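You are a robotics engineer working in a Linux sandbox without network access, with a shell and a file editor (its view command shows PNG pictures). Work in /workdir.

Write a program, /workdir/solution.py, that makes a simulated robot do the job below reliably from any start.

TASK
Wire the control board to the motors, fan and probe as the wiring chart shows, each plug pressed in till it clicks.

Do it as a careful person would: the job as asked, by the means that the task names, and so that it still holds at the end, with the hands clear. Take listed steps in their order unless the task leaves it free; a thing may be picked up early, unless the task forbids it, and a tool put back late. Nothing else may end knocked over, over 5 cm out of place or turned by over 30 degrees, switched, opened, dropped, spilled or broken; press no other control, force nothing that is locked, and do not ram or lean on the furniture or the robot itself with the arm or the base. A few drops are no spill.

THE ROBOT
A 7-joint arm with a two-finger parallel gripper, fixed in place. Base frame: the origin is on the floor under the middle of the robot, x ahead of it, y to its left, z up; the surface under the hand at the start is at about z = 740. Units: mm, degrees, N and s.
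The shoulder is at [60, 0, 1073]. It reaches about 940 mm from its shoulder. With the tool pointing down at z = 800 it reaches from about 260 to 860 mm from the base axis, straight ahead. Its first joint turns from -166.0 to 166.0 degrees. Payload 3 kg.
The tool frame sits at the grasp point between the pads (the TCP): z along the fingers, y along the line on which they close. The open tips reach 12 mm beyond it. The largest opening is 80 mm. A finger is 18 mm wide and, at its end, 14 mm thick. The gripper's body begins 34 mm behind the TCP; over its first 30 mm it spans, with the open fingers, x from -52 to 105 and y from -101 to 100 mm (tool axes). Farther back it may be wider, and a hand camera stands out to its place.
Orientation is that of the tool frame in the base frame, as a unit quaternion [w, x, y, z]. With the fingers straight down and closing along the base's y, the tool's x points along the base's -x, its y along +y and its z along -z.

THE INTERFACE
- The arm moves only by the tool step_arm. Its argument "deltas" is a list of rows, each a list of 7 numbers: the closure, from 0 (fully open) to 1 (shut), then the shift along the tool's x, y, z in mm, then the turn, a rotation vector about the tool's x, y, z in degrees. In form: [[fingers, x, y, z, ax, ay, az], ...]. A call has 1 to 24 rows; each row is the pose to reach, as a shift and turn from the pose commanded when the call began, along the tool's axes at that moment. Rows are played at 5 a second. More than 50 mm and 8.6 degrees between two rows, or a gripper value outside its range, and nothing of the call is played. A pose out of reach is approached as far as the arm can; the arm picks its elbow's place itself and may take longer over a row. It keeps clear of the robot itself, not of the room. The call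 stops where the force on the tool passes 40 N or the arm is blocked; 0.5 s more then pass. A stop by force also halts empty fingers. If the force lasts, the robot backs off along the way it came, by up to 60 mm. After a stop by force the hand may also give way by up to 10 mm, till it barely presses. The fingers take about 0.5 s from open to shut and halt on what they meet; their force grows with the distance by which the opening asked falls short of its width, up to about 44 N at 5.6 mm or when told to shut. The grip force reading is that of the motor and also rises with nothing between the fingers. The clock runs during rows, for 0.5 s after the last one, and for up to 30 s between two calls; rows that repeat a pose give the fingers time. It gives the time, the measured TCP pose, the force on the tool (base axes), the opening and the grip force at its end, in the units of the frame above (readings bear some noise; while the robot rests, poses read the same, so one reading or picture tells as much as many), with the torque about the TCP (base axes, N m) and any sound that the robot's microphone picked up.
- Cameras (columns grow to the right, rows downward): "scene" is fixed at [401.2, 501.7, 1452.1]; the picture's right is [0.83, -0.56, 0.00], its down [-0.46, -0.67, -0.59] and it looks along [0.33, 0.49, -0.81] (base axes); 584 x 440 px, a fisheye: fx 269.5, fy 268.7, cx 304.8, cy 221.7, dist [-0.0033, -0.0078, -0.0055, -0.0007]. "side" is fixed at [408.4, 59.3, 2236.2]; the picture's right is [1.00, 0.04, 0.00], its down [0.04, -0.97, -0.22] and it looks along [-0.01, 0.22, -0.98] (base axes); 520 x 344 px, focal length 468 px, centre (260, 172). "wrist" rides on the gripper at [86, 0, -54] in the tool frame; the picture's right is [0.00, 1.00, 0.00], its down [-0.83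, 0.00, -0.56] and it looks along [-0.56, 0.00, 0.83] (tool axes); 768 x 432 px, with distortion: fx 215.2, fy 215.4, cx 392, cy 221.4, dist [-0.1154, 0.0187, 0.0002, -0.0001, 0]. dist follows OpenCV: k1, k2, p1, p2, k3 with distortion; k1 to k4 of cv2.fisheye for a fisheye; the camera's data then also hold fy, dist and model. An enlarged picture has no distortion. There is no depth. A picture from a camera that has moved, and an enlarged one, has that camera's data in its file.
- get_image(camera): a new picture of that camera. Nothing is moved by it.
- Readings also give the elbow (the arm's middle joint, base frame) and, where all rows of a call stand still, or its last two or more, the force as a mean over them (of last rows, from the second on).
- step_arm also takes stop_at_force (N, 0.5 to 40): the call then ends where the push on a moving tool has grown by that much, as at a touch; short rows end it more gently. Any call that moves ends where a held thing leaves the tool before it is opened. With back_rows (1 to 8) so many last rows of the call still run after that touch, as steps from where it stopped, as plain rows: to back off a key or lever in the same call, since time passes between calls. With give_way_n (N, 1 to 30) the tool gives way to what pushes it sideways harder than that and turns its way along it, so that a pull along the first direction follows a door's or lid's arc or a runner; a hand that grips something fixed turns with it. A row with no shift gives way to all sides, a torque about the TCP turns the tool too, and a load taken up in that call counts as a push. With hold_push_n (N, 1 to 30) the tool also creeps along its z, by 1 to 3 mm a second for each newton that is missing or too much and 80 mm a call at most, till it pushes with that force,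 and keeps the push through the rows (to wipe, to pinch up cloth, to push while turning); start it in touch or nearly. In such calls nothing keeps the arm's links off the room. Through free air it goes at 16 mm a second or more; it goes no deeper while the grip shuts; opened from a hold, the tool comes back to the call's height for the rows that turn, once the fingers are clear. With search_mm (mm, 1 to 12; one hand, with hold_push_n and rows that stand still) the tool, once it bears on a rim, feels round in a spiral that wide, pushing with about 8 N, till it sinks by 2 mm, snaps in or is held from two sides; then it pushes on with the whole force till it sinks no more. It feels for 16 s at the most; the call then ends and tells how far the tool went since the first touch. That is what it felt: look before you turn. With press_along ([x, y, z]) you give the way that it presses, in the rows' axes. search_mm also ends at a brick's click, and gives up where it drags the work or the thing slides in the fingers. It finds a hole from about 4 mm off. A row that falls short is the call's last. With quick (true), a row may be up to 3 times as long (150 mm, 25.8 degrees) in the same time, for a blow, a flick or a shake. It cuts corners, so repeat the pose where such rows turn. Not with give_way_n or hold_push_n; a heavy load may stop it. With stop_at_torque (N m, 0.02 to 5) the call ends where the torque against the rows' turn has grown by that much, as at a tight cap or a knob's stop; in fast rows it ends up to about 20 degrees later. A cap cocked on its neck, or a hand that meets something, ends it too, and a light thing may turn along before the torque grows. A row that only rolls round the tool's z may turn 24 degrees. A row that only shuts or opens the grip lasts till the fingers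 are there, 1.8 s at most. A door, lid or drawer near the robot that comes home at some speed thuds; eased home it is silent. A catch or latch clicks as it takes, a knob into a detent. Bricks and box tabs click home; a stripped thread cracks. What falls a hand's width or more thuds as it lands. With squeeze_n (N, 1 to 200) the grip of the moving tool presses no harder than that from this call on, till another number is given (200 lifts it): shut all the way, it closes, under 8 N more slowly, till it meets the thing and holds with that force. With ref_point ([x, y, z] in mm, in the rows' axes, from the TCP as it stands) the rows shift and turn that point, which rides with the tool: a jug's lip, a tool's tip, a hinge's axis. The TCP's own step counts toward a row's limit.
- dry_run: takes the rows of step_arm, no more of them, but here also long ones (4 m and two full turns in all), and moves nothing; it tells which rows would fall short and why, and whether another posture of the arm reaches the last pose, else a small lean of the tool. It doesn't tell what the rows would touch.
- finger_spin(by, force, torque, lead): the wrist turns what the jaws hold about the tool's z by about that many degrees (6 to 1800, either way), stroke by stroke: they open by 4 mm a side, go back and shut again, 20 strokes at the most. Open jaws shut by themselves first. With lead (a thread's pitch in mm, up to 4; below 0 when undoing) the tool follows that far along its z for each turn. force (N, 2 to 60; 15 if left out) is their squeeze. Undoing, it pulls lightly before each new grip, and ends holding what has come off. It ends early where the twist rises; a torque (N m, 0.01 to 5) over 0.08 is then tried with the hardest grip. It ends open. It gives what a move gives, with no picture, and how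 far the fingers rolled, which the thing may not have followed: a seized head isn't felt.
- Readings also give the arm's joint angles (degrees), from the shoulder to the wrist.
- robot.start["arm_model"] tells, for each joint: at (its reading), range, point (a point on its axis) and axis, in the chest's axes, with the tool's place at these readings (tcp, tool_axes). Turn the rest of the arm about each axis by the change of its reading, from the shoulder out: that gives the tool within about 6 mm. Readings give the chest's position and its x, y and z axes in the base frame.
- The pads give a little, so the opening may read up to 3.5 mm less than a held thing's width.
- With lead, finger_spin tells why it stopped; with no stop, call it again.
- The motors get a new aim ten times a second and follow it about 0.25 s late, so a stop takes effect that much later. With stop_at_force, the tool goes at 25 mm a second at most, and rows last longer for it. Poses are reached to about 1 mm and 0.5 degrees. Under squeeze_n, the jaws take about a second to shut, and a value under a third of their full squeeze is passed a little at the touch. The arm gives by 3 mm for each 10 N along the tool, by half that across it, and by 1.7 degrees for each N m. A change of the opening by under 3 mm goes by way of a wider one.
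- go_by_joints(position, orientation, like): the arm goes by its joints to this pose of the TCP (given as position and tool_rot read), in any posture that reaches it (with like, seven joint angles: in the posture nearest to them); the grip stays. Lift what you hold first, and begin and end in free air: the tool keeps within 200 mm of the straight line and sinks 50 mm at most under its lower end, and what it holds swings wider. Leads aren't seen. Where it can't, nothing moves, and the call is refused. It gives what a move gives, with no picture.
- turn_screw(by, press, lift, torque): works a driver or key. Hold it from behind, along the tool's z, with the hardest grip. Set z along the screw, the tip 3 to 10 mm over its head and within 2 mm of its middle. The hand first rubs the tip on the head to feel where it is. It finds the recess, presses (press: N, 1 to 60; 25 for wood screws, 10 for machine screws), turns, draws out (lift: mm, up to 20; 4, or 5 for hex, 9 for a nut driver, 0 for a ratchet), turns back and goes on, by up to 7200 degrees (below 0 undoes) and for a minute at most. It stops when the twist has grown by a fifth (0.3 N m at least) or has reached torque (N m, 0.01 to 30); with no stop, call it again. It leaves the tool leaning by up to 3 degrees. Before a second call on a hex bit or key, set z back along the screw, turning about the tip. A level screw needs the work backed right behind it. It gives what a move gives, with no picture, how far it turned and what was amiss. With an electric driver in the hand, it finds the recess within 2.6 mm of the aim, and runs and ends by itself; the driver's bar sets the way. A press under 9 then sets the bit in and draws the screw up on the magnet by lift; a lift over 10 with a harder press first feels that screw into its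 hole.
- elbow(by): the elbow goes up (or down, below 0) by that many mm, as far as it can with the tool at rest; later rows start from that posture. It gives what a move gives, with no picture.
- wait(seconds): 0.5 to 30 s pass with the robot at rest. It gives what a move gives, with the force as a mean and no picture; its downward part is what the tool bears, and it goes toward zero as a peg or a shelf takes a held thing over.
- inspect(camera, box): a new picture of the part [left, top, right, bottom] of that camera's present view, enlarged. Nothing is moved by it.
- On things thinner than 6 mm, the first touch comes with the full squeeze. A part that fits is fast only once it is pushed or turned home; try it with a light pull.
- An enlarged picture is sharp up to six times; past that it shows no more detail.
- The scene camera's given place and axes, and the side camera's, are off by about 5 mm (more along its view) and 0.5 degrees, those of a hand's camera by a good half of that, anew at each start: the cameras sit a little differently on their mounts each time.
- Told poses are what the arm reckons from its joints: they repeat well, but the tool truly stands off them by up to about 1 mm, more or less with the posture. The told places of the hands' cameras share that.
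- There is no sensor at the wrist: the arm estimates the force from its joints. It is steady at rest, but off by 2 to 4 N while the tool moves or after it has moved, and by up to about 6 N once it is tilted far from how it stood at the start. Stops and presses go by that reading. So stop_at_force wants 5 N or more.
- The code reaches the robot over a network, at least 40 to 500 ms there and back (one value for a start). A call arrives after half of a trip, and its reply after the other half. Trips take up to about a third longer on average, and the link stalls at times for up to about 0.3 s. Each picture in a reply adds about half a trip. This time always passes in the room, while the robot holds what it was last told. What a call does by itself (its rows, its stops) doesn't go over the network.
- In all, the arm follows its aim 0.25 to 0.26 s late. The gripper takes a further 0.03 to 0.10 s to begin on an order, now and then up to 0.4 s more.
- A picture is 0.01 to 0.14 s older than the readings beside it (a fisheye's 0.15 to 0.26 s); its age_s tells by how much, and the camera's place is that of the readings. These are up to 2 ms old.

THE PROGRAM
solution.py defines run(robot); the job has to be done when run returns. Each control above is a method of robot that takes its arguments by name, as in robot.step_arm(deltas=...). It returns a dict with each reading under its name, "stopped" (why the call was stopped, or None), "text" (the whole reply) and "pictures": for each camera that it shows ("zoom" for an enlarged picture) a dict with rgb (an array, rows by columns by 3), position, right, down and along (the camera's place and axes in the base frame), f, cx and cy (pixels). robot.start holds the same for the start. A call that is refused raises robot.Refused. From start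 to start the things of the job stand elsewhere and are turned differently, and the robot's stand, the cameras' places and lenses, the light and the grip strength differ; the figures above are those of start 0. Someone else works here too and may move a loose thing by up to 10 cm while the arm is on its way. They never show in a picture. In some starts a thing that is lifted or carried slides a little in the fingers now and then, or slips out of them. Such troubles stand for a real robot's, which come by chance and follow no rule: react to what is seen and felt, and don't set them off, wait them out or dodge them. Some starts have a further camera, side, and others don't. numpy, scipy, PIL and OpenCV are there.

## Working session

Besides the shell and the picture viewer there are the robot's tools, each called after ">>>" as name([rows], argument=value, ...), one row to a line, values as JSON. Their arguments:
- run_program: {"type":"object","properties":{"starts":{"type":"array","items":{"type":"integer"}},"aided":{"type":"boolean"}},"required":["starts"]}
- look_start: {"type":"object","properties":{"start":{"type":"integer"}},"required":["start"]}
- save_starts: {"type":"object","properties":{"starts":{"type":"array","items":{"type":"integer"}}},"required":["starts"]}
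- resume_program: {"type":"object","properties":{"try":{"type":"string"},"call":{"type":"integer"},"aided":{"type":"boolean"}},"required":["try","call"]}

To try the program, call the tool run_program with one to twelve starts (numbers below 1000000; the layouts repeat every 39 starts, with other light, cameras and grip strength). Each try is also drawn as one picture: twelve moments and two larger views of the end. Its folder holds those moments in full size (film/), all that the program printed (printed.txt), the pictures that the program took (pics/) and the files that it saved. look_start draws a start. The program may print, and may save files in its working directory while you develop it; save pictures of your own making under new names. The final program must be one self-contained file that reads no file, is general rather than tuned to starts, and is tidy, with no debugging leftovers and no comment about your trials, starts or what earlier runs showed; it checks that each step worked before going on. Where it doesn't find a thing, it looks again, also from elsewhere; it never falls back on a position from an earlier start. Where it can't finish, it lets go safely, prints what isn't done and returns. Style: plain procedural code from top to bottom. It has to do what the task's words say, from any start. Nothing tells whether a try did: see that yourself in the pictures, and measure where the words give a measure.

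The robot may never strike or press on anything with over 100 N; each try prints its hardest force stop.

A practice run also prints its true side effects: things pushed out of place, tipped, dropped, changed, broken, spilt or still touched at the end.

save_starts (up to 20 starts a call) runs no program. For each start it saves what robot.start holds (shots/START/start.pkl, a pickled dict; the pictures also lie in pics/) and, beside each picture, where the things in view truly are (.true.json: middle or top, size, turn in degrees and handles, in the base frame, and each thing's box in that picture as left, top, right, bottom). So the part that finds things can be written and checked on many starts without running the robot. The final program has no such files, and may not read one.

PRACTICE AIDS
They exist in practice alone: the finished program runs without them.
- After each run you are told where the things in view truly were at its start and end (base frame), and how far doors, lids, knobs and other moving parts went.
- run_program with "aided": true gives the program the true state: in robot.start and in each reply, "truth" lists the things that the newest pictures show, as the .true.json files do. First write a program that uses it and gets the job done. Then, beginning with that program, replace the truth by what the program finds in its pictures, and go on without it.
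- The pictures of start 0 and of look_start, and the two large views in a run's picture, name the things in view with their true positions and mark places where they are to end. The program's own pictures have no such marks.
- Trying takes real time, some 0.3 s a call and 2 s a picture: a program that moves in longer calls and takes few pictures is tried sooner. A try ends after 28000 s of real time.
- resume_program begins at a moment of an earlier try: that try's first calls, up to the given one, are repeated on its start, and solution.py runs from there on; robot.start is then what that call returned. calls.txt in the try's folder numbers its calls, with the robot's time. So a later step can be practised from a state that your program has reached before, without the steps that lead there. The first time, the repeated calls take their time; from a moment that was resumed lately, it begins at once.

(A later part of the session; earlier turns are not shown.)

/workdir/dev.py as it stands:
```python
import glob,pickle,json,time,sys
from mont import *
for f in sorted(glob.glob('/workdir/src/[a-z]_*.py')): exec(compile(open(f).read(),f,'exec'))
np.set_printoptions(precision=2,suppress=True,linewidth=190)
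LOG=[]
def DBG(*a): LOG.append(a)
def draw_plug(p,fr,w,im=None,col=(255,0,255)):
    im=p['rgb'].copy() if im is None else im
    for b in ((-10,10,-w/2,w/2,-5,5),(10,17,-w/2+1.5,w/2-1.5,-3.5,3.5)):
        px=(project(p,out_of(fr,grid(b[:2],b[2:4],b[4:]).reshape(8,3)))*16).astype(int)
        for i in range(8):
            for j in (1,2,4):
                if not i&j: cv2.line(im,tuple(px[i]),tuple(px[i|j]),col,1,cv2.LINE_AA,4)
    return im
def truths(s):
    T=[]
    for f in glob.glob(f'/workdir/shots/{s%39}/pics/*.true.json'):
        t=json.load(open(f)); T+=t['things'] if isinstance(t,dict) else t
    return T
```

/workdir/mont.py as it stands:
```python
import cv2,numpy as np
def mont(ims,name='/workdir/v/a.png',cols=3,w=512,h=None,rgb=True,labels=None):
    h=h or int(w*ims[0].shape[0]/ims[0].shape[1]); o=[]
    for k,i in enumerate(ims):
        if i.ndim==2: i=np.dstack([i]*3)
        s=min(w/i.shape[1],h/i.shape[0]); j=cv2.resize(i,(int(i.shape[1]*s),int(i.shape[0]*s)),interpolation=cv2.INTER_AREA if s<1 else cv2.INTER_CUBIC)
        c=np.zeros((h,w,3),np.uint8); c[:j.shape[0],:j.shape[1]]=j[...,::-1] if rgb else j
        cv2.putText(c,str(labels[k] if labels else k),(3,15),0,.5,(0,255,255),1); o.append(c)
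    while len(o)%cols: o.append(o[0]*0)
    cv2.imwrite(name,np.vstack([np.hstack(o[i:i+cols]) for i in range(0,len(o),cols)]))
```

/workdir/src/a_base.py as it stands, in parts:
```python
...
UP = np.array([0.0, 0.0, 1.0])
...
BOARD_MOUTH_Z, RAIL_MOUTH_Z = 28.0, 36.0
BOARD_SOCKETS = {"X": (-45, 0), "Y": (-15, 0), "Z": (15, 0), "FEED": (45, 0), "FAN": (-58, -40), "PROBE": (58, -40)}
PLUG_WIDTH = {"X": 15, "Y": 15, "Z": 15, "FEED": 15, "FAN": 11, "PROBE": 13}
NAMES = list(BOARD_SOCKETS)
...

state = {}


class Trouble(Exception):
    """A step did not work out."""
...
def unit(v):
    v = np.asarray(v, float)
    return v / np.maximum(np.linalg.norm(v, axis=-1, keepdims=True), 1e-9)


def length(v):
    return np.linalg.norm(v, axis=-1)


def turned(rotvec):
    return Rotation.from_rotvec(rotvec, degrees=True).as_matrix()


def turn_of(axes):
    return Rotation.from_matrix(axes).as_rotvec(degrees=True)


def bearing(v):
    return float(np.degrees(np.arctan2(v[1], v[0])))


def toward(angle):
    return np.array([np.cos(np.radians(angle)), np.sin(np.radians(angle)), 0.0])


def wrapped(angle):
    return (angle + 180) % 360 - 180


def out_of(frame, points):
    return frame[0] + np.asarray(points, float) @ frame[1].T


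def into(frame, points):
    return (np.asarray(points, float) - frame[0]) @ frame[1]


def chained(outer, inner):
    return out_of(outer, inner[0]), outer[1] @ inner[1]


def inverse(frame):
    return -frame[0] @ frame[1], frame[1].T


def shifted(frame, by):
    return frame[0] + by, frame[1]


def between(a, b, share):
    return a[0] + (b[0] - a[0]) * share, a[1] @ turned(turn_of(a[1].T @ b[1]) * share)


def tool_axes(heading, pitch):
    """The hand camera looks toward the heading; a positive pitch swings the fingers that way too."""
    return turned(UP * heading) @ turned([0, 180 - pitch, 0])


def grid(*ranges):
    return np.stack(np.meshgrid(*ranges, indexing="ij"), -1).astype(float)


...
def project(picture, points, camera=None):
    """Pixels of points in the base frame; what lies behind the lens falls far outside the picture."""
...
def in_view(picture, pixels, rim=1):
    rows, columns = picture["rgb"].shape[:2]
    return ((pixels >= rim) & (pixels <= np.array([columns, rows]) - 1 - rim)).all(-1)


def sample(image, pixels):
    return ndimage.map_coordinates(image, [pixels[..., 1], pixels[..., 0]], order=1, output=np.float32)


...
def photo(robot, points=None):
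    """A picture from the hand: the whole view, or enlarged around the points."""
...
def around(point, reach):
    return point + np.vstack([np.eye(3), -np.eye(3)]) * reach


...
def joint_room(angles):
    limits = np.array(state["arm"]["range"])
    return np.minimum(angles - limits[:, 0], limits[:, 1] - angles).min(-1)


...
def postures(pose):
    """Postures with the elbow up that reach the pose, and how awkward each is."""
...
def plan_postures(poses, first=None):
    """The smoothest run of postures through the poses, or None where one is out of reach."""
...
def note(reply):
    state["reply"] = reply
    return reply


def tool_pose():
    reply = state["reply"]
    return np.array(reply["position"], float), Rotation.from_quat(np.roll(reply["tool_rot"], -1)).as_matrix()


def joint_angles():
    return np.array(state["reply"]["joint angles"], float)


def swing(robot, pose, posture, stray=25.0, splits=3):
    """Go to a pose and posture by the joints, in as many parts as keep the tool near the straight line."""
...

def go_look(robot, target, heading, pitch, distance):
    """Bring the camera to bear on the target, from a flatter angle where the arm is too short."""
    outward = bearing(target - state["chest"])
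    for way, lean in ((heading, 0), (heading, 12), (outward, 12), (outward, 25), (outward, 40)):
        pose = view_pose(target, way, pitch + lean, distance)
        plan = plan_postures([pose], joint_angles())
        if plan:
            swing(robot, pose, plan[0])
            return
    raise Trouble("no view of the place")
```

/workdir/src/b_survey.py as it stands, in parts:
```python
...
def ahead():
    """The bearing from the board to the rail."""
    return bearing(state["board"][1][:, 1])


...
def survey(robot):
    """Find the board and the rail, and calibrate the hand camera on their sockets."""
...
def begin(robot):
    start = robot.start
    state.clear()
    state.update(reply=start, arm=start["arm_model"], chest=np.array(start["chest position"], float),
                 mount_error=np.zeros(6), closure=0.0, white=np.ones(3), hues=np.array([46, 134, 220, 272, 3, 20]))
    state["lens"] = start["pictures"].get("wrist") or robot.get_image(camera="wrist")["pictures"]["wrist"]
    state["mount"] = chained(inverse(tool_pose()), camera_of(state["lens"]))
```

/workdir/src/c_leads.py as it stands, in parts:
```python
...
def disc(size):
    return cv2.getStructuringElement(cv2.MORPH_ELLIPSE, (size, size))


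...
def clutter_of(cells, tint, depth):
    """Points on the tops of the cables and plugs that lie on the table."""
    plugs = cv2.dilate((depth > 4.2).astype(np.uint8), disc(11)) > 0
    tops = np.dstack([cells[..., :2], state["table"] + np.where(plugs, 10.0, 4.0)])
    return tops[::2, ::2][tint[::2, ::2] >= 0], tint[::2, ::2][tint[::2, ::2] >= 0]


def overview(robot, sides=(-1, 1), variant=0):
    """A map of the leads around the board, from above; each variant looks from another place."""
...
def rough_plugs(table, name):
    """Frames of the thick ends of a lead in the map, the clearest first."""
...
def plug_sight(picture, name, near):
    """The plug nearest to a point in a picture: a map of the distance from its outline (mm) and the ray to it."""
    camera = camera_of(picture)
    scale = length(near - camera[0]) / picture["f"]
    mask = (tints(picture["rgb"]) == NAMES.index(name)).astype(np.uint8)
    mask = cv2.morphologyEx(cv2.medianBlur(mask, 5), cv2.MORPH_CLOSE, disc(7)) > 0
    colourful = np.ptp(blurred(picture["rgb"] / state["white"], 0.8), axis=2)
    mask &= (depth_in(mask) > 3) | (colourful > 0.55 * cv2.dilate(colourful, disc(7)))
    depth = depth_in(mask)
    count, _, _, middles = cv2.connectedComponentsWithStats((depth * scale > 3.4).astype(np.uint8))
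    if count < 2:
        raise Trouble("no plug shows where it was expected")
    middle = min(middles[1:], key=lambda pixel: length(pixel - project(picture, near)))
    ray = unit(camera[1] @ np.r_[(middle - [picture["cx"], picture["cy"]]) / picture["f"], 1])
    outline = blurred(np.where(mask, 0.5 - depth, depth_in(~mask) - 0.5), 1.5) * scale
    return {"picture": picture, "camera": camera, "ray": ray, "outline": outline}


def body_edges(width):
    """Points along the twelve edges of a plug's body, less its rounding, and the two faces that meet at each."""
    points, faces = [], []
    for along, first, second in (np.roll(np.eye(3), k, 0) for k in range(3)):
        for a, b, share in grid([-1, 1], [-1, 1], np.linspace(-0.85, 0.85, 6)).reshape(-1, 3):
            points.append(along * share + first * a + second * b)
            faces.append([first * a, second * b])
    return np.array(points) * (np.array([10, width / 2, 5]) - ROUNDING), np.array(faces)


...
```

View /workdir/v/a.png

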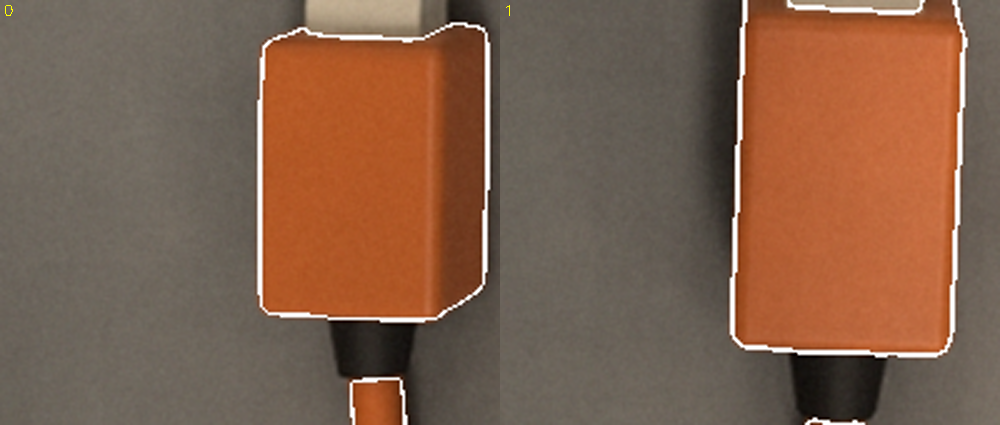

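```bash
cd /workdir && python - <<'E'
s=open('/workdir/src/c_leads.py').read()
a=s.index('def body_edges'); 
s=s[:a]+'''def plug_edges(width):
    """Points on the body's edges and around the nose's root, the two faces that meet at each, and their rounding."""
    x, y, z = np.eye(3)
    body, root = np.array([10, width / 2, 5]) - ROUNDING, np.array([10, width / 2 - 1.5, 3.5])
    edges = []
    for a, share in grid([-1, 1], np.linspace(-0.85, 0.85, 6)).reshape(-1, 2):
        edges += [((along * share + first * a + second * b) * body, (first * a, second * b), ROUNDING)
                  for along, first, second in ((x, y, z), (y, z, x), (z, x, y)) for b in (-1, 1)]
        edges += [((x + along * share + side * a) * root, (side * a, -x), 0) for along, side in ((y, z), (z, y))]
    return [np.array(column) for column in zip(*edges)]


def hidden_by(low, high, points, rays):
    """Which rays, from the points toward the lens, pass through the box."""
    ends = (np.array([low, high])[:, None, None] - points) / (rays + 1e-9)
    return ends.max(0).min(-1) > np.maximum(ends.min(0).max(-1), 0)


def fit_plug(sights, width, frames, stiffness=1e-3):
    """Fit each frame to the plug's outlines, held back by a stiffness per shift and turn: the best (misfit, frame)."""
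    points, faces, rounding = plug_edges(width)
    places, axes = np.array([frame[0] for frame in frames]), np.array([frame[1] for frame in frames])
    moved = np.zeros((len(frames), 6))

    def gaps(points):
        world = places[:, None] + points @ axes.transpose(0, 2, 1)
        pixels = [project(sight["picture"], world, sight["camera"]) for sight in sights]
        return np.hstack([np.where(in_view(sight["picture"], seen), sample(sight["outline"], seen) + rounding, 1.0)
                          for sight, seen in zip(sights, pixels)])

    def on_outline(sight):
        rays = np.einsum("nij,ni->nj", axes, sight["camera"][0] - places)[:, None] - points
        first, second = np.einsum("pfj,npj->fnp", faces, rays) > 0
        hidden = hidden_by([10, 1.5 - width / 2, -3.5], [17, width / 2 - 1.5, 3.5], points, rays)
        hidden |= hidden_by([-16, -3, -3], [-10, 3, 3], points, rays)
        return np.where(rounding > 0, (first != second) & ~hidden, first & ~second)

    for tolerance in np.geomspace(3, 0.3, 16):
        gap, used = gaps(points), np.hstack([on_outline(sight) for sight in sights])
        nudged = [points + way * 0.1 for way in np.eye(3)] + [points @ turned(way * 0.1).T for way in np.eye(3)]
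        slope = np.stack([(gaps(other) - gap) / 0.1 for other in nudged], 1)
        weighted = slope * (used / (1 + (gap / tolerance) ** 2) ** 2)[:, None]
        system = weighted @ slope.transpose(0, 2, 1) + np.diag(stiffness + np.repeat([0.02, 0.002], 3))
        step = -np.linalg.solve(system, weighted @ gap[..., None] + (moved * stiffness)[..., None])[..., 0]
        step /= np.maximum(1, np.abs(step / np.repeat([3, 12], 3)).max(1, keepdims=True))
        moved += step
        places, axes = places + np.einsum("nij,nj->ni", axes, step[:, :3]), axes @ turned(step[:, 3:])
    misfit = (np.minimum(np.abs(gaps(points)), 1) * used).sum(1) / used.sum(1)
    ends = grid([13.5, -13], [-1.5, 0, 1.5], [0]).reshape(-1, 3) @ axes.transpose(0, 2, 1) + places[:, None]
    paleness = sum(sample(sight["picture"]["rgb"].min(2), project(sight["picture"], ends)) for sight in sights)
    misfit += paleness[:, :3].sum(1) < paleness[:, 3:].sum(1)
    best = misfit.argmin()
    return float(misfit[best]), (places[best], axes[best])


def plug_pose(sights, width):
    """The plug's frame from one or more sights: (misfit, frame). It lies flat unless the outlines say otherwise."""
    lens, ray = sights[-1]["camera"][0], sights[-1]["ray"]
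    middle = lens + ray * (state["table"] + 5 - lens[2]) / ray[2]
    if len(sights) > 1:
        across = [np.eye(3) - np.outer(sight["ray"], sight["ray"]) for sight in sights]
        middle = np.linalg.solve(sum(across), sum(a @ sight["camera"][0] for a, sight in zip(across, sights)))
    level = np.array([0, 0, 0 if len(sights) > 1 else 1e4, 1e4, 1e4, 0])
    misfit, frame = fit_plug(sights, width, [(middle, turned(UP * yaw)) for yaw in range(0, 360, 20)], level)
    if len(sights) > 1:
        turns = grid(range(0, 360, 36), [-35, 0, 35], [-45, 0, 45, 90]).reshape(-1, 3)
        guesses = [(middle, axes) for axes in Rotation.from_euler("ZYX", turns, degrees=True).as_matrix()]
        free = fit_plug(sights, width, [frame] + guesses * (misfit > 0.15), 1e-4)
        DBG("fit", misfit, free[0], free[1][0], np.degrees(np.arcsin(free[1][1][2, :2])))
        if free[0] < 0.8 * misfit - 0.03:
            misfit, frame = free
    return misfit, (frame[0], frame[1] * ([1, 1, 1] if frame[1][2, 2] > 0 else [1, -1, -1]))


'''
open('/workdir/src/c_leads.py','w').write(s)
E
cat > t1.py <<'E'
exec(open('dev.py').read())
for ROUNDING in (0.8,1.0,1.2):
  R=[]
  for s in (2,5,13,29):
    st,out,t=pickle.load(open(f'runs/008_start{s}/out.pkl','rb')); state.update(st)
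    for name,p,pics in out:
        S=[plug_sight(q,name,p[0]) for q in pics]
        m,f=plug_pose(S,PLUG_WIDTH[name]); L=LOG[-1]
        R.append([L[1],L[2],f[0][2],L[3][2],*L[4],f[1][2,2],f[1][:,0]@p[1][:,0]])
  R=np.array(R); print(R.mean(0),R.std(0),R.max(0),R.min(0),sep='\n')
ROUNDING=1.0
o=pickle.load(open('runs/006_start0/out.pkl','rb')); b=[p for p in o if 'tool' in p]; state['mount_error']=np.load('m1.npy')[:6]; state['white']=np.array([1.02,1.01,.97])
for k in (0,1,2,3,8,9,10,11,16,17,18,19):
    p=dict(b[k],on_hand=True); name='YXZ'[k//8]; ax=tool_axes(180,-50); g=(np.array([-3,0,-4.2])-ax@[-9,0,12],ax); f0=chained(p['tool'],inverse(g))
    m,f=fit_plug([plug_sight(p,name,f0[0])],15,[f0],np.array([1e-4,1e-2,1e-4,1e3,1e-5,.1])); print(k,p['tag'],round(m,2),into(f0,f[0]),turn_of(f0[1].T@f[1]))
E
python t1.py
```

```text
[  0.15   0.15 745.56 745.64  -0.88   1.25   1.     1.  ]
[ 0.03  0.03  0.75  0.73  1.6  20.7   0.    0.  ]
[  0.24   0.25 746.9  746.93   1.52  82.18   1.     1.  ]
[  0.11   0.1  742.51 742.49  -8.69 -81.59   1.     1.  ]
[  0.17   0.19 745.72 745.79  -2.67   9.42   1.     1.  ]
[ 0.03  0.04  0.72  0.79  3.6  26.01  0.    0.  ]
[  0.26   0.28 747.   747.3    1.28  81.23   1.     1.  ]
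[  0.12   0.13 742.87 742.56 -16.73  -3.63   1.     1.  ]
[  0.21   0.21 745.95 745.71  -7.68   8.54   1.     1.  ]
[ 0.03  0.02  0.69  0.9   6.38 38.26  0.    0.  ]
[  0.28   0.27 746.99 747.2    1.24  79.87   1.     1.  ]
[  0.16   0.17 743.28 742.43 -17.01 -75.6    1.     1.  ]
0 grip 0.08 [ 0.84 -0.76  0.45] [ 0.03 -3.3   0.42]
1 lift 0.14 [ 0.47 -0.55  0.75] [-0.01  1.4   0.37]
2 pre 0.45 [ 0.4   0.59 -3.96] [-0.01 -0.11  0.23]
3 in 0.18 [-0.31  0.53 -1.19] [0.01 2.21 0.32]
8 grip 0.18 [-1.4   0.82  1.37] [-0.03  8.31  0.12]
9 lift 0.2 [-1.51  0.9   1.24] [ 0.07  8.64 -0.05]
10 pre 0.32 [-0.4   0.03 -0.21] [ 0.   -2.41 -0.17]
11 in 0.13 [-1.41  0.76 -0.35] [ 0.05 11.85 -0.4 ]
16 grip 0.13 [ 0.63 -0.81  1.26] [ 0.02  8.57 -0.03]
17 lift 0.13 [ 0.35 -0.37  1.23] [ 0.01  1.52 -0.11]
18 pre 0.33 [ 0.73  0.49 -1.29] [-0.01 -2.99  0.39]
19 in 1.37 [-1.19  0.55 -7.51] [-0.02 -1.26  0.16]
```

```bash
cd /workdir && cat > t1.py <<'E'
exec(open('dev.py').read())
G={}
for s in (2,5,13,29):
    st,out,t=pickle.load(open(f'runs/008_start{s}/out.pkl','rb')); state.update(st)
    for name,p,pics in out:
        S=[plug_sight(q,name,p[0]) for q in pics]
        m,f=fit_plug(S,PLUG_WIDTH[name],[p],np.array([0,0,0,1e4,1e4,0]))
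        pts,faces,r=plug_edges(PLUG_WIDTH[name])
        for v,q in enumerate(S):
            a,b=np.einsum('pfj,pj->fp',faces,into(f,q['camera'][0])-pts)>0
            d=sample(q['outline'],project(q['picture'],out_of(f,pts)))+r
            sg=np.sign(into(f,q['camera'][0])[1]) if v==0 else 1
            for i in np.where(np.where(r>0,a!=b,a&~b))[0]: G.setdefault((v,r[i],*(faces[i].sum(0)*[1,sg,1])),[]).append(d[i])
for k in sorted(G): print(np.array(k),len(G[k]),np.percentile(G[k],[20,50,80]))
E
python t1.py
```

```text
[ 0.  0. -1.  0.  1.] 282 [-0.2  -0.02  0.13]
[ 0.  0. -1.  1.  0.] 282 [-0.37 -0.22 -0.1 ]
[ 0.   0.8 -1.   0.   1. ] 282 [-0.2  -0.07  0.02]
[ 0.   0.8 -1.   1.   0. ] 282 [-0.02  0.07  0.15]
[ 0.   0.8  0.  -1.   1. ] 282 [-0.07 -0.02  0.03]
[ 0.   0.8  0.   1.  -1. ] 282 [-0.12 -0.05  0.01]
[ 0.   0.8  1.  -1.   0. ] 282 [0.2  0.38 1.  ]
[ 0.   0.8  1.   0.  -1. ] 282 [0.56 1.3  1.53]
[ 1.  0. -1. -1.  0.] 6 [-0.61 -0.45 -0.28]
[ 1.  0. -1.  0.  1.] 282 [-0.47 -0.23  0.02]
[ 1.  0. -1.  1.  0.] 12 [-0.73 -0.59 -0.31]
[ 1.   0.8 -1.   0.   1. ] 282 [-0.18 -0.01  0.16]
[ 1.   0.8 -1.   1.   0. ] 12 [0.04 0.06 0.09]
[ 1.   0.8  0.  -1.   1. ] 282 [-0.03  0.04  0.1 ]
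[ 1.   0.8  0.   1.  -1. ] 12 [-0.02  0.04  0.06]
[1.  0.8 0.  1.  1. ] 270 [-0.04  0.01  0.07]
[ 1.   0.8  1.  -1.   0. ] 282 [0.11 0.18 0.29]
[ 1.   0.8  1.   0.  -1. ] 282 [0.61 1.49 1.79]
[1.  0.8 1.  1.  0. ] 270 [0.09 0.14 0.25]
```

```bash
cd /workdir && python - <<'E'
s=open('/workdir/src/c_leads.py').read()
s=s.replace("(side * a, -x), 0) for","(side * a, -x), 0.15) for").replace("np.where(rounding > 0,","np.where(rounding == ROUNDING,").replace("cv2.MORPH_CLOSE, disc(7)","cv2.MORPH_CLOSE, disc(5)")
open('/workdir/src/c_leads.py','w').write(s)
s=open('/workdir/src/a_base.py').read()
s=s.replace('''    state["reply"] = reply
    return reply
''','''    state["reply"] = reply
    state["heard"] += str(reply.get("heard", ""))
    DBGREPLY(reply)
    return reply
''')
s=s.replace('''def go_look(''','''def glide(robot, poses, step=35.0, **options):
    """Move in straight lines through the poses. False where the arm was stopped on the way."""
    here, path = tool_pose(), []
    for a, b in zip([here] + poses, poses):
        count = int(max(length(b[0] - a[0]) / step, length(turn_of(a[1].T @ b[1])) / 7)) + 1
        path += [between(a, b, (k + 1) / count) for k in range(count)]
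    for first in range(0, len(path), 24):
        part = path[first:first + 24]
        rows = [[state["closure"], *into(here, place).tolist(), *turn_of(here[1].T @ axes).tolist()] for place, axes in part]
        if note(robot.step_arm(deltas=rows, **options))["stopped"]:
            return False
        here = part[-1]
    return True


def settle(robot, pose):
    for _ in range(2):
        if length(tool_pose()[0] - pose[0]) > 0.45:
            glide(robot, [pose], 10)


def set_fingers(robot, opening):
    state["closure"] = 1 - opening / 80
    note(robot.step_arm(deltas=[[state["closure"], 0, 0, 0, 0, 0, 0]] * 2))


def go_look(''')
open('/workdir/src/a_base.py','w').write(s)
s=open('/workdir/src/b_survey.py').read()
s=s.replace('closure=0.0, white','closure=0.0, heard="", white')
open('/workdir/src/b_survey.py','w').write(s)
E
cat > src/dbg.py <<'E'
import pickle
CALLS=[0]; PICS=[]
def DBG(*a):
    with np.printoptions(precision=1,suppress=True,linewidth=200), open('dbg.txt','a') as f:
        print(f"[{CALLS[0]} {state['reply'].get('clock')}]",*[round(float(x),2) if isinstance(x,(float,np.floating)) else x for x in a],file=f)
def DBGREPLY(r):
    x={k:v for k,v in r.items() if k not in ('stopped','text','clock','position','tool_rot','wrist_force','mean force','moment','gripper_width','gripper_force','joint angles','elbow',"joints allow a turn about the tool's z of",'chest position','chest axes','pictures','truth')}
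    DBG('   .',into(state['board'],r['position'])+[0,0,28] if 'board' in state else '','F',np.array(r['wrist_force']),'w',r['gripper_width'],np.round(r['joint angles']).astype(int),*(['STOP',r['stopped']] if r['stopped'] else []),*(['EXTRA',x] if x else []))
def DBGPIC(robot,tag):
    p=robot.start['pictures'].get('scene') or state['scene']; state['scene']=p
    px=project(p,out_of(state['board'],grid([-330,330],[-150,150],[-28,80]).reshape(-1,3))); size=np.array(p['rgb'].shape[1::-1])
    z=robot.inspect(camera='scene',box=[int(v) for v in np.r_[np.clip(px.min(0),0,size),np.clip(px.max(0),0,size)]])['pictures']['zoom']
    cv2.imwrite(f's{CALLS[0]:03d}_{tag}.jpg',z['rgb'][...,::-1])
def DBGKEEP(tag,p,*more):
    pickle.dump((tag,dict(p,rgb=cv2.imencode('.png',p['rgb'])[1]),more),open(f'k{CALLS[0]:03d}_{tag}.pkl','wb'))
def DBGSTATE():
    DBG('STATE'); pickle.dump({k:v for k,v in state.items()},open(f'state{CALLS[0]:03d}.pkl','wb'))
class DBGRobot:
    def __init__(s,r): s.r=r; s.start=r.start; s.Refused=r.Refused
    def __getattr__(s,n):
        def f(**k):
            CALLS[0]+=1
            return getattr(s.r,n)(**k)
        return f


E
cat > src/d_work.py <<'E'
# ---------------------------------------------------------------- planning a grasp

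def fixtures():
    """Points on the tops of the board and of the devices on the rail, and on a wall before the chart."""
    points = [grid(np.linspace(-83, 83, 29), np.linspace(-85, 27, 20), [30]),
              grid(np.linspace(-215, 215, 70), [128, 140, 155, 170, 180], [20, 40, 60]),
              grid(np.linspace(-190, 190, 62), [120], [30, 43]),
              grid(np.linspace(-190, 190, 62), [144, 154, 164], [73, 86]),
              grid(np.linspace(-330, 330, 50), [225], np.arange(20, 280, 15))]
    return out_of(state["board"], np.vstack([part.reshape(-1, 3) for part in points]) - UP * BOARD_MOUTH_Z)


def box_gap(boxes, points):
    """The least distance from the points to boxes given as (low corner, high corner)."""
    boxes = np.array(boxes, float)[:, :, None]
    return length(np.maximum(boxes[:, 0] - points, points - boxes[:, 1]).clip(0)).min(initial=99)


def hand_room(pose, obstacles):
    """How far the hand, fingers aside, keeps from the table and the obstacles."""
    corners = np.array([grid(*np.transpose(box)) for box in HAND_BOXES])
    return min(box_gap(HAND_BOXES, into(pose, obstacles)), out_of(pose, corners)[..., 2].min() - state["table"])


def finger_room(pose, obstacles, width, opening):
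    """How far the fingers keep from the obstacles while they close from the opening on a thing of that width."""
    points = into(pose, obstacles)
    points[:, 1] = np.abs(points[:, 1])
    return box_gap([((-9, width / 2, -8), (9, opening / 2 + 14, 12)),
                    ((-11, width / 2, -34), (11, opening / 2 + 26, -8))], points)


def grasp_of(lean):
    """The tool in the plug's frame: leaning back over the cable, with the camera on the nose's side."""
    axes = tool_axes(180, -lean)
    return np.array([8.3 - (axes @ [9, 0, 12])[0], 0, -4.0 - (axes @ [-9, 0, 12])[2]]), axes


def grasp_pose(plug, lean):
    """Where the tool grips the plug; the jaws stay level, and square the plug up as they shut."""
    across = unit(np.cross(UP, plug[1][:, 0]))
    pose = chained((plug[0], np.c_[plug[1][:, 0], across, np.cross(plug[1][:, 0], across)]), grasp_of(lean))
    lowest = out_of(pose, [[-9, 0, 12], [9, 0, 12]])[:, 2].min()
    return shifted(pose, UP * max(0, state["table"] + 0.3 - lowest))


def seat_of(name, part):
    """The frame of a plug that sits in the socket."""
    if part == "board":
        return chained(state["board"], (np.array([*BOARD_SOCKETS[name], 10.0]), np.array([[0, 1, 0], [0, 0, -1], [-1, 0, 0]])))
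    return chained(state["rail"], (np.array([state["rail places"][name], -10.0, 0]), turned(UP * 90)))


def clutter_around(plug, width, name, clutter):
    """The clutter without the plug itself and the start of its cable."""
    points, tint = clutter
    x, y, _ = into((plug[0], turned(UP * bearing(plug[1][:, 0]))), points).T
    itself = (np.abs(y) < width / 2 + 4) & (x < 22) & (x > -40) & (tint == NAMES.index(name))
    return points[~itself & ~((np.abs(y) < width / 2 + 1) & (np.abs(x - 3) < 16))]


def grasp_options(plug, name, part, clutter):
    """The ways to grip the plug that are free and within reach, as (cost, lean, opening)."""
    width = PLUG_WIDTH[name]
    obstacles = np.vstack([fixtures(), clutter_around(plug, width, name, clutter)])
    options = []
    for rank, lean in enumerate(LEANS[part]):
        pose = grasp_pose(plug, lean)
        room = hand_room(pose, obstacles)
        openings = [width + play for play in (9, 6, 4) if finger_room(pose, obstacles, width, width + play) > 0.5]
        if room > 2.5 and openings:
            costs = [postures(p)[1].min(initial=99) for p in (pose, chained(seat_of(name, part), grasp_of(lean)))]
            if sum(costs) < 25:
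                options.append((rank + sum(costs) + 10 / room + (width + 9 - openings[0]) / 2, lean, openings[0]))
    return options


def parking_place(name, clutter):
    """Where the free plug should lie once the lead's other end is in the rail, clear of the other leads."""
    seat = seat_of(name, "rail")
    others = clutter[0][clutter[1] != NAMES.index(name)]
    side = np.sign(state["rail places"][name])
    best = None
    for angle in range(20, 75, 4):
        axes = turned(UP * (ahead() + 180 + side * angle))
        place = seat[0] + axes[:, 0] * 245 + UP * (state["table"] + 5 - seat[0][2]), axes
        pose = grasp_pose(place, LEANS["board"][0])
        free = box_gap([((-22, 0, -20), (18, 0, 20))], into(place, others))
        edge = into(state["board"], place[0])[1] + 160
        score = min(free, 45) + min(hand_room(pose, fixtures()), 25) + min(edge, 65) - postures(pose)[1].min(initial=99)
        if best is None or score > best[0]:
            best = score, place
            DBG("  park", angle, score, free)
    return best[1]


# ---------------------------------------------------------------- handling a plug

def holding(plug):
    """The tool pose that puts the held plug at this frame."""
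    return chained(plug, inverse(state["hold"]))


def check_grip(name):
    if abs(state["reply"]["gripper_width"] - (PLUG_WIDTH[name] - 1.1)) > 1.6:
        raise Trouble("the plug is not squarely between the fingers")


def follow(robot, poses, later=(), name=None, stray=25.0):
    """Swing through the poses, in postures that suit the later ones too; with a name, mind the held plug."""
    plan = plan_postures([*poses, *later], joint_angles())
    if not plan:
        raise Trouble("a place is out of reach")
    for pose, posture in zip(poses, plan):
        swing(robot, pose, posture, stray)
        if name:
            check_grip(name)


def board_route(name, start):
    """Tool poses from the grip to just before the board's socket. They keep the cable slack, and come in low
    from the robot's side so that the fingers push other cables away from the mouth."""
    seated = holding(seat_of(name, "board"))
    side = np.sign(state["rail places"][name])
    offset = [side * 25, -25, 0] if BOARD_SOCKETS[name][1] else [0, -42, 0]
    entry = shifted(seated, state["board"][1] @ offset + UP * 32)
    raised = shifted(start, UP * 60 + unit((seat_of(name, "rail")[0] - start[0]) * [1, 1, 0]) * 35)
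    return [shifted(between(raised, entry, share), UP * 50 * share * (1 - share)) for share in np.linspace(0, 1, 5)]


def pick(robot, name, part):
    """Find a free plug of the lead and grip it as its socket needs. Returns the clutter on the table."""
    width = PLUG_WIDTH[name]
    table = overview(robot)
    clutter = clutter_of(table["cells"], table["tint"], table["depth"])
    options = [(*option, plug) for plug in rough_plugs(table, name) for option in grasp_options(plug, name, part, clutter)]
    DBG("PICK", name, part, [(into(state["board"], p[0]), round(wrapped(bearing(p[1][:, 0]) - ahead()))) for p in rough_plugs(table, name)], [np.array(o[:3]) for o in options])
    if not options:
        raise Trouble("no plug lies free")
    _, lean, opening, plug = min(options, key=lambda option: option[0])
    state["hold"] = inverse(grasp_of(lean))
    sights = []
    for height, aside in ((110, 85), (55, 0)):
        pose = grasp_pose(plug, lean)
        later = [pose] + (board_route(name, pose) + [holding(seat_of(name, part))] if part == "board" else [])
        sideways = pose[1][:, 1] * np.sign(pose[1][:, 1] @ (state["chest"] - pose[0]))
        follow(robot, [shifted(pose, UP * height + sideways * aside)], later)
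        sights.append(plug_sight(photo(robot, around(plug[0], 40)), name, plug[0]))
        DBGKEEP("look", sights[-1]["picture"], name, plug)
        misfit, plug = plug_pose(sights, width)
        DBG("plug", misfit, into(state["board"], plug[0]), wrapped(bearing(plug[1][:, 0]) - ahead()))
    pose = grasp_pose(plug, lean)
    state["closure"] = 1 - opening / 80
    glide(robot, [shifted(pose, UP * 14)], 20)
    glide(robot, [pose], 4, stop_at_force=9)
    set_fingers(robot, 0)
    check_grip(name)
    planned = chained(pose, inverse(grasp_of(lean)))
    state["hold"] = into(tool_pose(), plug[0]) * [1, 0, 1], inverse(grasp_of(lean))[1]
    DBG("gripped", lean, into(planned, tool_pose()[0]) - into(planned, pose[0]))
    seen_hold(robot, name)
    return clutter


def seen_hold(robot, name):
    expected = chained(tool_pose(), state["hold"])
    picture = photo(robot, around(out_of(expected, [2, 0, 0]), 17))
    DBGKEEP("hold", picture, name, expected)
    misfit, plug = fit_plug([plug_sight(picture, name, expected[0])], PLUG_WIDTH[name], [expected], np.array([1e-4, 1e-2, 1e-4, 1e3, 1e-3, 0.1]))
    DBG("hold", misfit, into(expected, plug[0]), turn_of(expected[1].T @ plug[1]))


def carry_to_rail(robot, name, clutter):
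    """Lift the whole lead, set its hanging end down at a free place and lay it from there to the socket."""
    seat, park = seat_of(name, "rail"), parking_place(name, clutter)
    glide(robot, [shifted(tool_pose(), UP * 70)], 20)
    check_grip(name)
    x, y, _ = into(state["board"], tool_pose()[0])
    height = 430 if x * state["rail places"][name] < 0 else 320
    source = out_of(state["board"], [np.sign(x) * 250, np.clip(y, -50, 10), height - BOARD_MOUTH_Z])
    axes = park[1] * [-1, -1, 1]
    course = [(park[0] + axes[:, 0] * along + UP * high, axes) for along, high in ((45, height), (45, 270), (90, 235), (150, 190))]
    over = shifted(seat, UP * 70 - seat[1][:, 0] * 14)
    follow(robot, [(source, tool_axes(bearing(-tool_pose()[1][:, 0]), -10)), holding(course[0])], [holding(over), holding(seat)], name)
    DBGPIC(robot, "hang")
    glide(robot, [holding(frame) for frame in course[1:] + [over]], 22)
    glide(robot, [holding(shifted(seat, -seat[1][:, 0] * 12))], 15)
    check_grip(name)


def carry_to_board(robot, name):
    seated = holding(seat_of(name, "board"))
    route = board_route(name, tool_pose())
    glide(robot, [shifted(tool_pose(), UP * 25), route[0]], 20)
    check_grip(name)
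    follow(robot, route[1:], [seated], name, 12)
    DBGPIC(robot, "entry")
    glide(robot, [shifted(route[-1], -UP * 20), shifted(seated, UP * 10.5)], 10)
    check_grip(name)


def press_home(robot, name, part):
    """Push the held plug into the socket. True if it clicked."""
    seat = seat_of(name, part)
    way, goal = seat[1][:, 0], holding(seat)
    settle(robot, shifted(goal, -way * 9.5))
    state["heard"], aim = "", tool_pose()[0]
    rest = np.array(state["reply"]["wrist_force"])
    for push in (8, 3, 2, 2, 2, 2, 2):
        stopped = not glide(robot, [shifted(tool_pose(), way * push)], 2.1)
        aim = tool_pose()[0] if stopped else aim + way * push
        DBG("press", (tool_pose()[0] - goal[0]) @ seat[1], (state["reply"]["wrist_force"] - rest) @ seat[1], state["heard"])
        if stopped or "snap" in state["heard"] or (rest - state["reply"]["wrist_force"]) @ way > 20:
            break
    glide(robot, [shifted(tool_pose(), way * ((tool_pose()[0] - aim) @ way))])
    return "snap" in state["heard"]


def let_go(robot, name, part):
    set_fingers(robot, PLUG_WIDTH[name] + (2.5 if part == "board" else 8))
    DBGKEEP("open", photo(robot, around(seat_of(name, part)[0], 24)), name, part)
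    pose = tool_pose()
    away = shifted(pose, -pose[1][:, 2] * 40)
    glide(robot, [away], 10)
    glide(robot, [shifted(away, UP * 120)])
    state["closure"] = 0
    glide(robot, [shifted(away, UP * 170)])


def connect(robot, name, part):
    DBGSTATE()
    clutter = pick(robot, name, part)
    if part == "rail":
        carry_to_rail(robot, name, clutter)
    else:
        carry_to_board(robot, name)
    seen_hold(robot, name)
    clicked = press_home(robot, name, part)
    print(name, part, clicked)
    let_go(robot, name, part)
    DBGPIC(robot, name + part)


def run(robot):
    robot = DBGRobot(robot)
    begin(robot)
    survey(robot)
    state["rail places"] = {"FAN": -180, "Y": -108, "X": -36, "FEED": 36, "Z": 108, "PROBE": 180}
    for name in ("FEED", "X", "Y", "Z", "FAN", "PROBE"):
        try:
            for part in ("rail", "board"):
                connect(robot, name, part)
        except (Trouble, robot.Refused) as trouble:
            print(name, part, trouble)
            let_go(robot, name, part)
    overview(robot)
E
python - <<'E'
s=open('/workdir/src/a_base.py').read()
s=s.replace('''
state = {}''','''LEANS = {"rail": (25, 15, 35, 45), "board": (45, 48, 42)}
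HAND_BOXES = (((-20, -101, -50), (20, 101, -34)), ((-32, -103, -105), (32, 103, -45)), ((-52, -15, -90), (-20, 15, -46)),
              ((70, -15, -85), (106, 15, -49)), ((30, -15, -105), (106, 15, -65)), ((-55, -55, -260), (55, 55, -105)))

state = {}''')
open('/workdir/src/a_base.py','w').write(s)
E
cat > mk.sh <<'E'
cd /workdir; cat src/a_base.py src/dbg.py src/[b-z]_*.py $1 > solution.py; python -c "import solution"
E
sh mk.sh; cat > t1.py <<'E'
exec(open('dev.py').read())
st,out,t=pickle.load(open(f'runs/008_start2/out.pkl','rb')); state.update(st); state['table']=740
state["rail places"] = {"FAN": -180, "Y": -108, "X": -36, "FEED": 36, "Z": 108, "PROBE": 180}
for dist,lat in ((427,-70),(520,90),(643,0)):
    state['board']=(np.array([60,0,768])+toward(45)*dist+toward(-45)*lat,turned(UP*-45)); state['rail']=shifted(state['board'],toward(45)*120+UP*8)
    for name in NAMES:
        t0=time.time()
        park=parking_place(name,(np.zeros((0,3)),np.zeros(0))); state['hold']=inverse(grasp_of(45)); g=grasp_pose(park,45)
        R=[g]+board_route(name,g)+[holding(seat_of(name,'board'))]; P=plan_postures(R)
        rp=postures(chained(seat_of(name,'rail'),grasp_of(25)))
        print(dist,name,LOG[-1][1],'rail',rp[1].min().round(1),rp[0][rp[1].argmin()].astype(int),P and (np.abs(np.diff(P,axis=0)).max(1).astype(int),joint_room(np.array(P)).min().round(),P[0].astype(int),P[-1].astype(int)),round(time.time()-t0,1))
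print([round(hand_room(p,fixtures())) for p in R])
E
python t1.py | sed 's/array//g; s/  */ /g'
```

```text
427 X 56 rail 0.4 [ 22 33 25 126 -104 12 -81] (([ 8, 28, 40, 39, 33, 9]), np.float64(8.0), ([ 9, 62, 54, 127, -13, 29, 77]), ([ -30, 70, 64, 156, -156, 63, 104])) 0.5
427 Y 60 rail 0.3 [ 39 33 18 124 -96 12 -79] (([11, 24, 35, 54, 33, 9]), np.float64(6.0), ([ 24, 61, 51, 120, 0, 24, 75]), ([ -35, 67, 64, 156, -157, 58, 103])) 0.5
427 Z 72 rail 0.5 [ 75 33 -24 126 109 8 84] (([ 8, 17, 29, 58, 34, 12]), np.float64(5.0), ([ 13, 37, 11, 120, -76, 54, -29]), ([ -35, 57, 63, 155, -158, 50, 110])) 0.5
427 FEED 56 rail 0.5 [ 12 34 26 126 -109 9 -85] (([ 8, 21, 26, 53, 39, 10]), np.float64(3.0), ([ 20, 32, 14, 129, -59, 60, -16]), ([ -44, 64, 62, 155, -161, 48, 101])) 0.5
427 FAN 40 rail 0.3 [ 50 34 15 120 -86 15 -81] (([12, 28, 40, 42, 33, 10]), np.float64(6.0), ([ 32, 57, 49, 119, 1, 35, 65]), ([ -28, 67, 64, 161, -156, 67, 109])) 0.5
427 PROBE 72 rail 0.4 [ 61 32 -20 126 103 10 79] None 0.4
520 X 52 rail 0.3 [ 34 37 4 123 -9 -5 -178] (([ 8, 21, 24, 53, 42, 9]), np.float64(12.0), ([ 60, 40, -11, 113, 48, 67, 21]), ([ 115, 59, -61, 139, 152, 43, -106])) 0.6
520 Y 44 rail 0.3 [ 48 37 -1 124 1 -6 -178] (([ 8, 21, 25, 54, 41, 10]), np.float64(13.0), ([ 66, 39, -11, 113, 47, 67, 20]), ([ 105, 52, -58, 138, 150, 42, -116])) 0.5
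520 Z 36 rail 0.3 [ -2 45 23 112 -48 4 -165] (([ 8, 22, 38, 57, 48, 10]), np.float64(15.0), ([ 42, 47, -26, 107, -23, 54, -42]), ([ 85, 38, -46, 135, 149, 36, -134])) 0.6
520 FEED 48 rail 0.3 [ 18 39 10 120 -22 -3 -176] (([ 9, 24, 38, 57, 45, 9]), np.float64(17.0), ([ 49, 47, -28, 109, -26, 49, -45]), ([ 66, 32, -33, 133, 146, 32, -144])) 0.6
520 FAN 36 rail 0.3 [ 62 38 -7 122 4 -5 -172] (([ 8, 21, 24, 46, 43, 8]), np.float64(8.0), ([ 75, 40, -13, 112, 47, 69, 18]), ([131, 73, -64, 147, 156, 51, -91])) 0.5
520 PROBE 36 rail 0.4 [ -12 50 30 107 -44 9 -177] (([ 8, 21, 36, 56, 46, 7]), np.float64(17.0), ([ 32, 51, -23, 99, -27, 55, -46]), ([ 55, 26, -26, 139, 147, 33, -153])) 0.6
643 X 48 rail 0.1 [ 44 51 2 94 -14 9 -165] (([ 6, 21, 33, 51, 49, 10]), np.float64(21.0), ([38, 58, 21, 82, 19, 68, 45]), ([ -13, 67, 58, 116, -142, 36, 94])) 0.6
643 Y 36 rail 0.1 [ 54 51 -2 92 -9 11 -162] (([ 8, 23, 24, 40, 56, 10]), np.float64(20.0), ([64, 56, -6, 81, 39, 79, 29]), ([105, 62, -53, 114, 143, 27, -97])) 0.6
643 Z 36 rail 0.2 [ 23 53 13 91 -20 11 -176] (([ 7, 23, 31, 49, 57, 10]), np.float64(19.0), ([ 46, 57, -19, 82, -17, 72, -40]), ([ 92, 53, -45, 112, 145, 24, -112])) 0.7
643 FEED 48 rail 0.2 [ 32 51 9 93 -21 10 -168] (([ 7, 21, 33, 50, 55, 10]), np.float64(21.0), ([ 49, 57, -18, 82, -22, 68, -44]), ([ 89, 52, -45, 113, 143, 26, -113])) 0.7
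643 FAN 36 rail 0.1 [ 60 54 -3 87 -13 14 -152] (([ 7, 25, 23, 37, 54, 6]), np.float64(18.0), ([69, 59, -6, 74, 42, 80, 34]), ([123, 74, -62, 122, 145, 34, -80])) 0.6
643 PROBE 36 rail 0.3 [ 6 59 26 85 -38 18 -173] (([ 6, 25, 30, 52, 53, 7]), np.float64(17.0), ([ 38, 61, -18, 76, -20, 72, -44]), ([ 90, 48, -46, 121, 146, 29, -119])) 0.6
[12, 67, 88, 79, 76, 36, 4]
```

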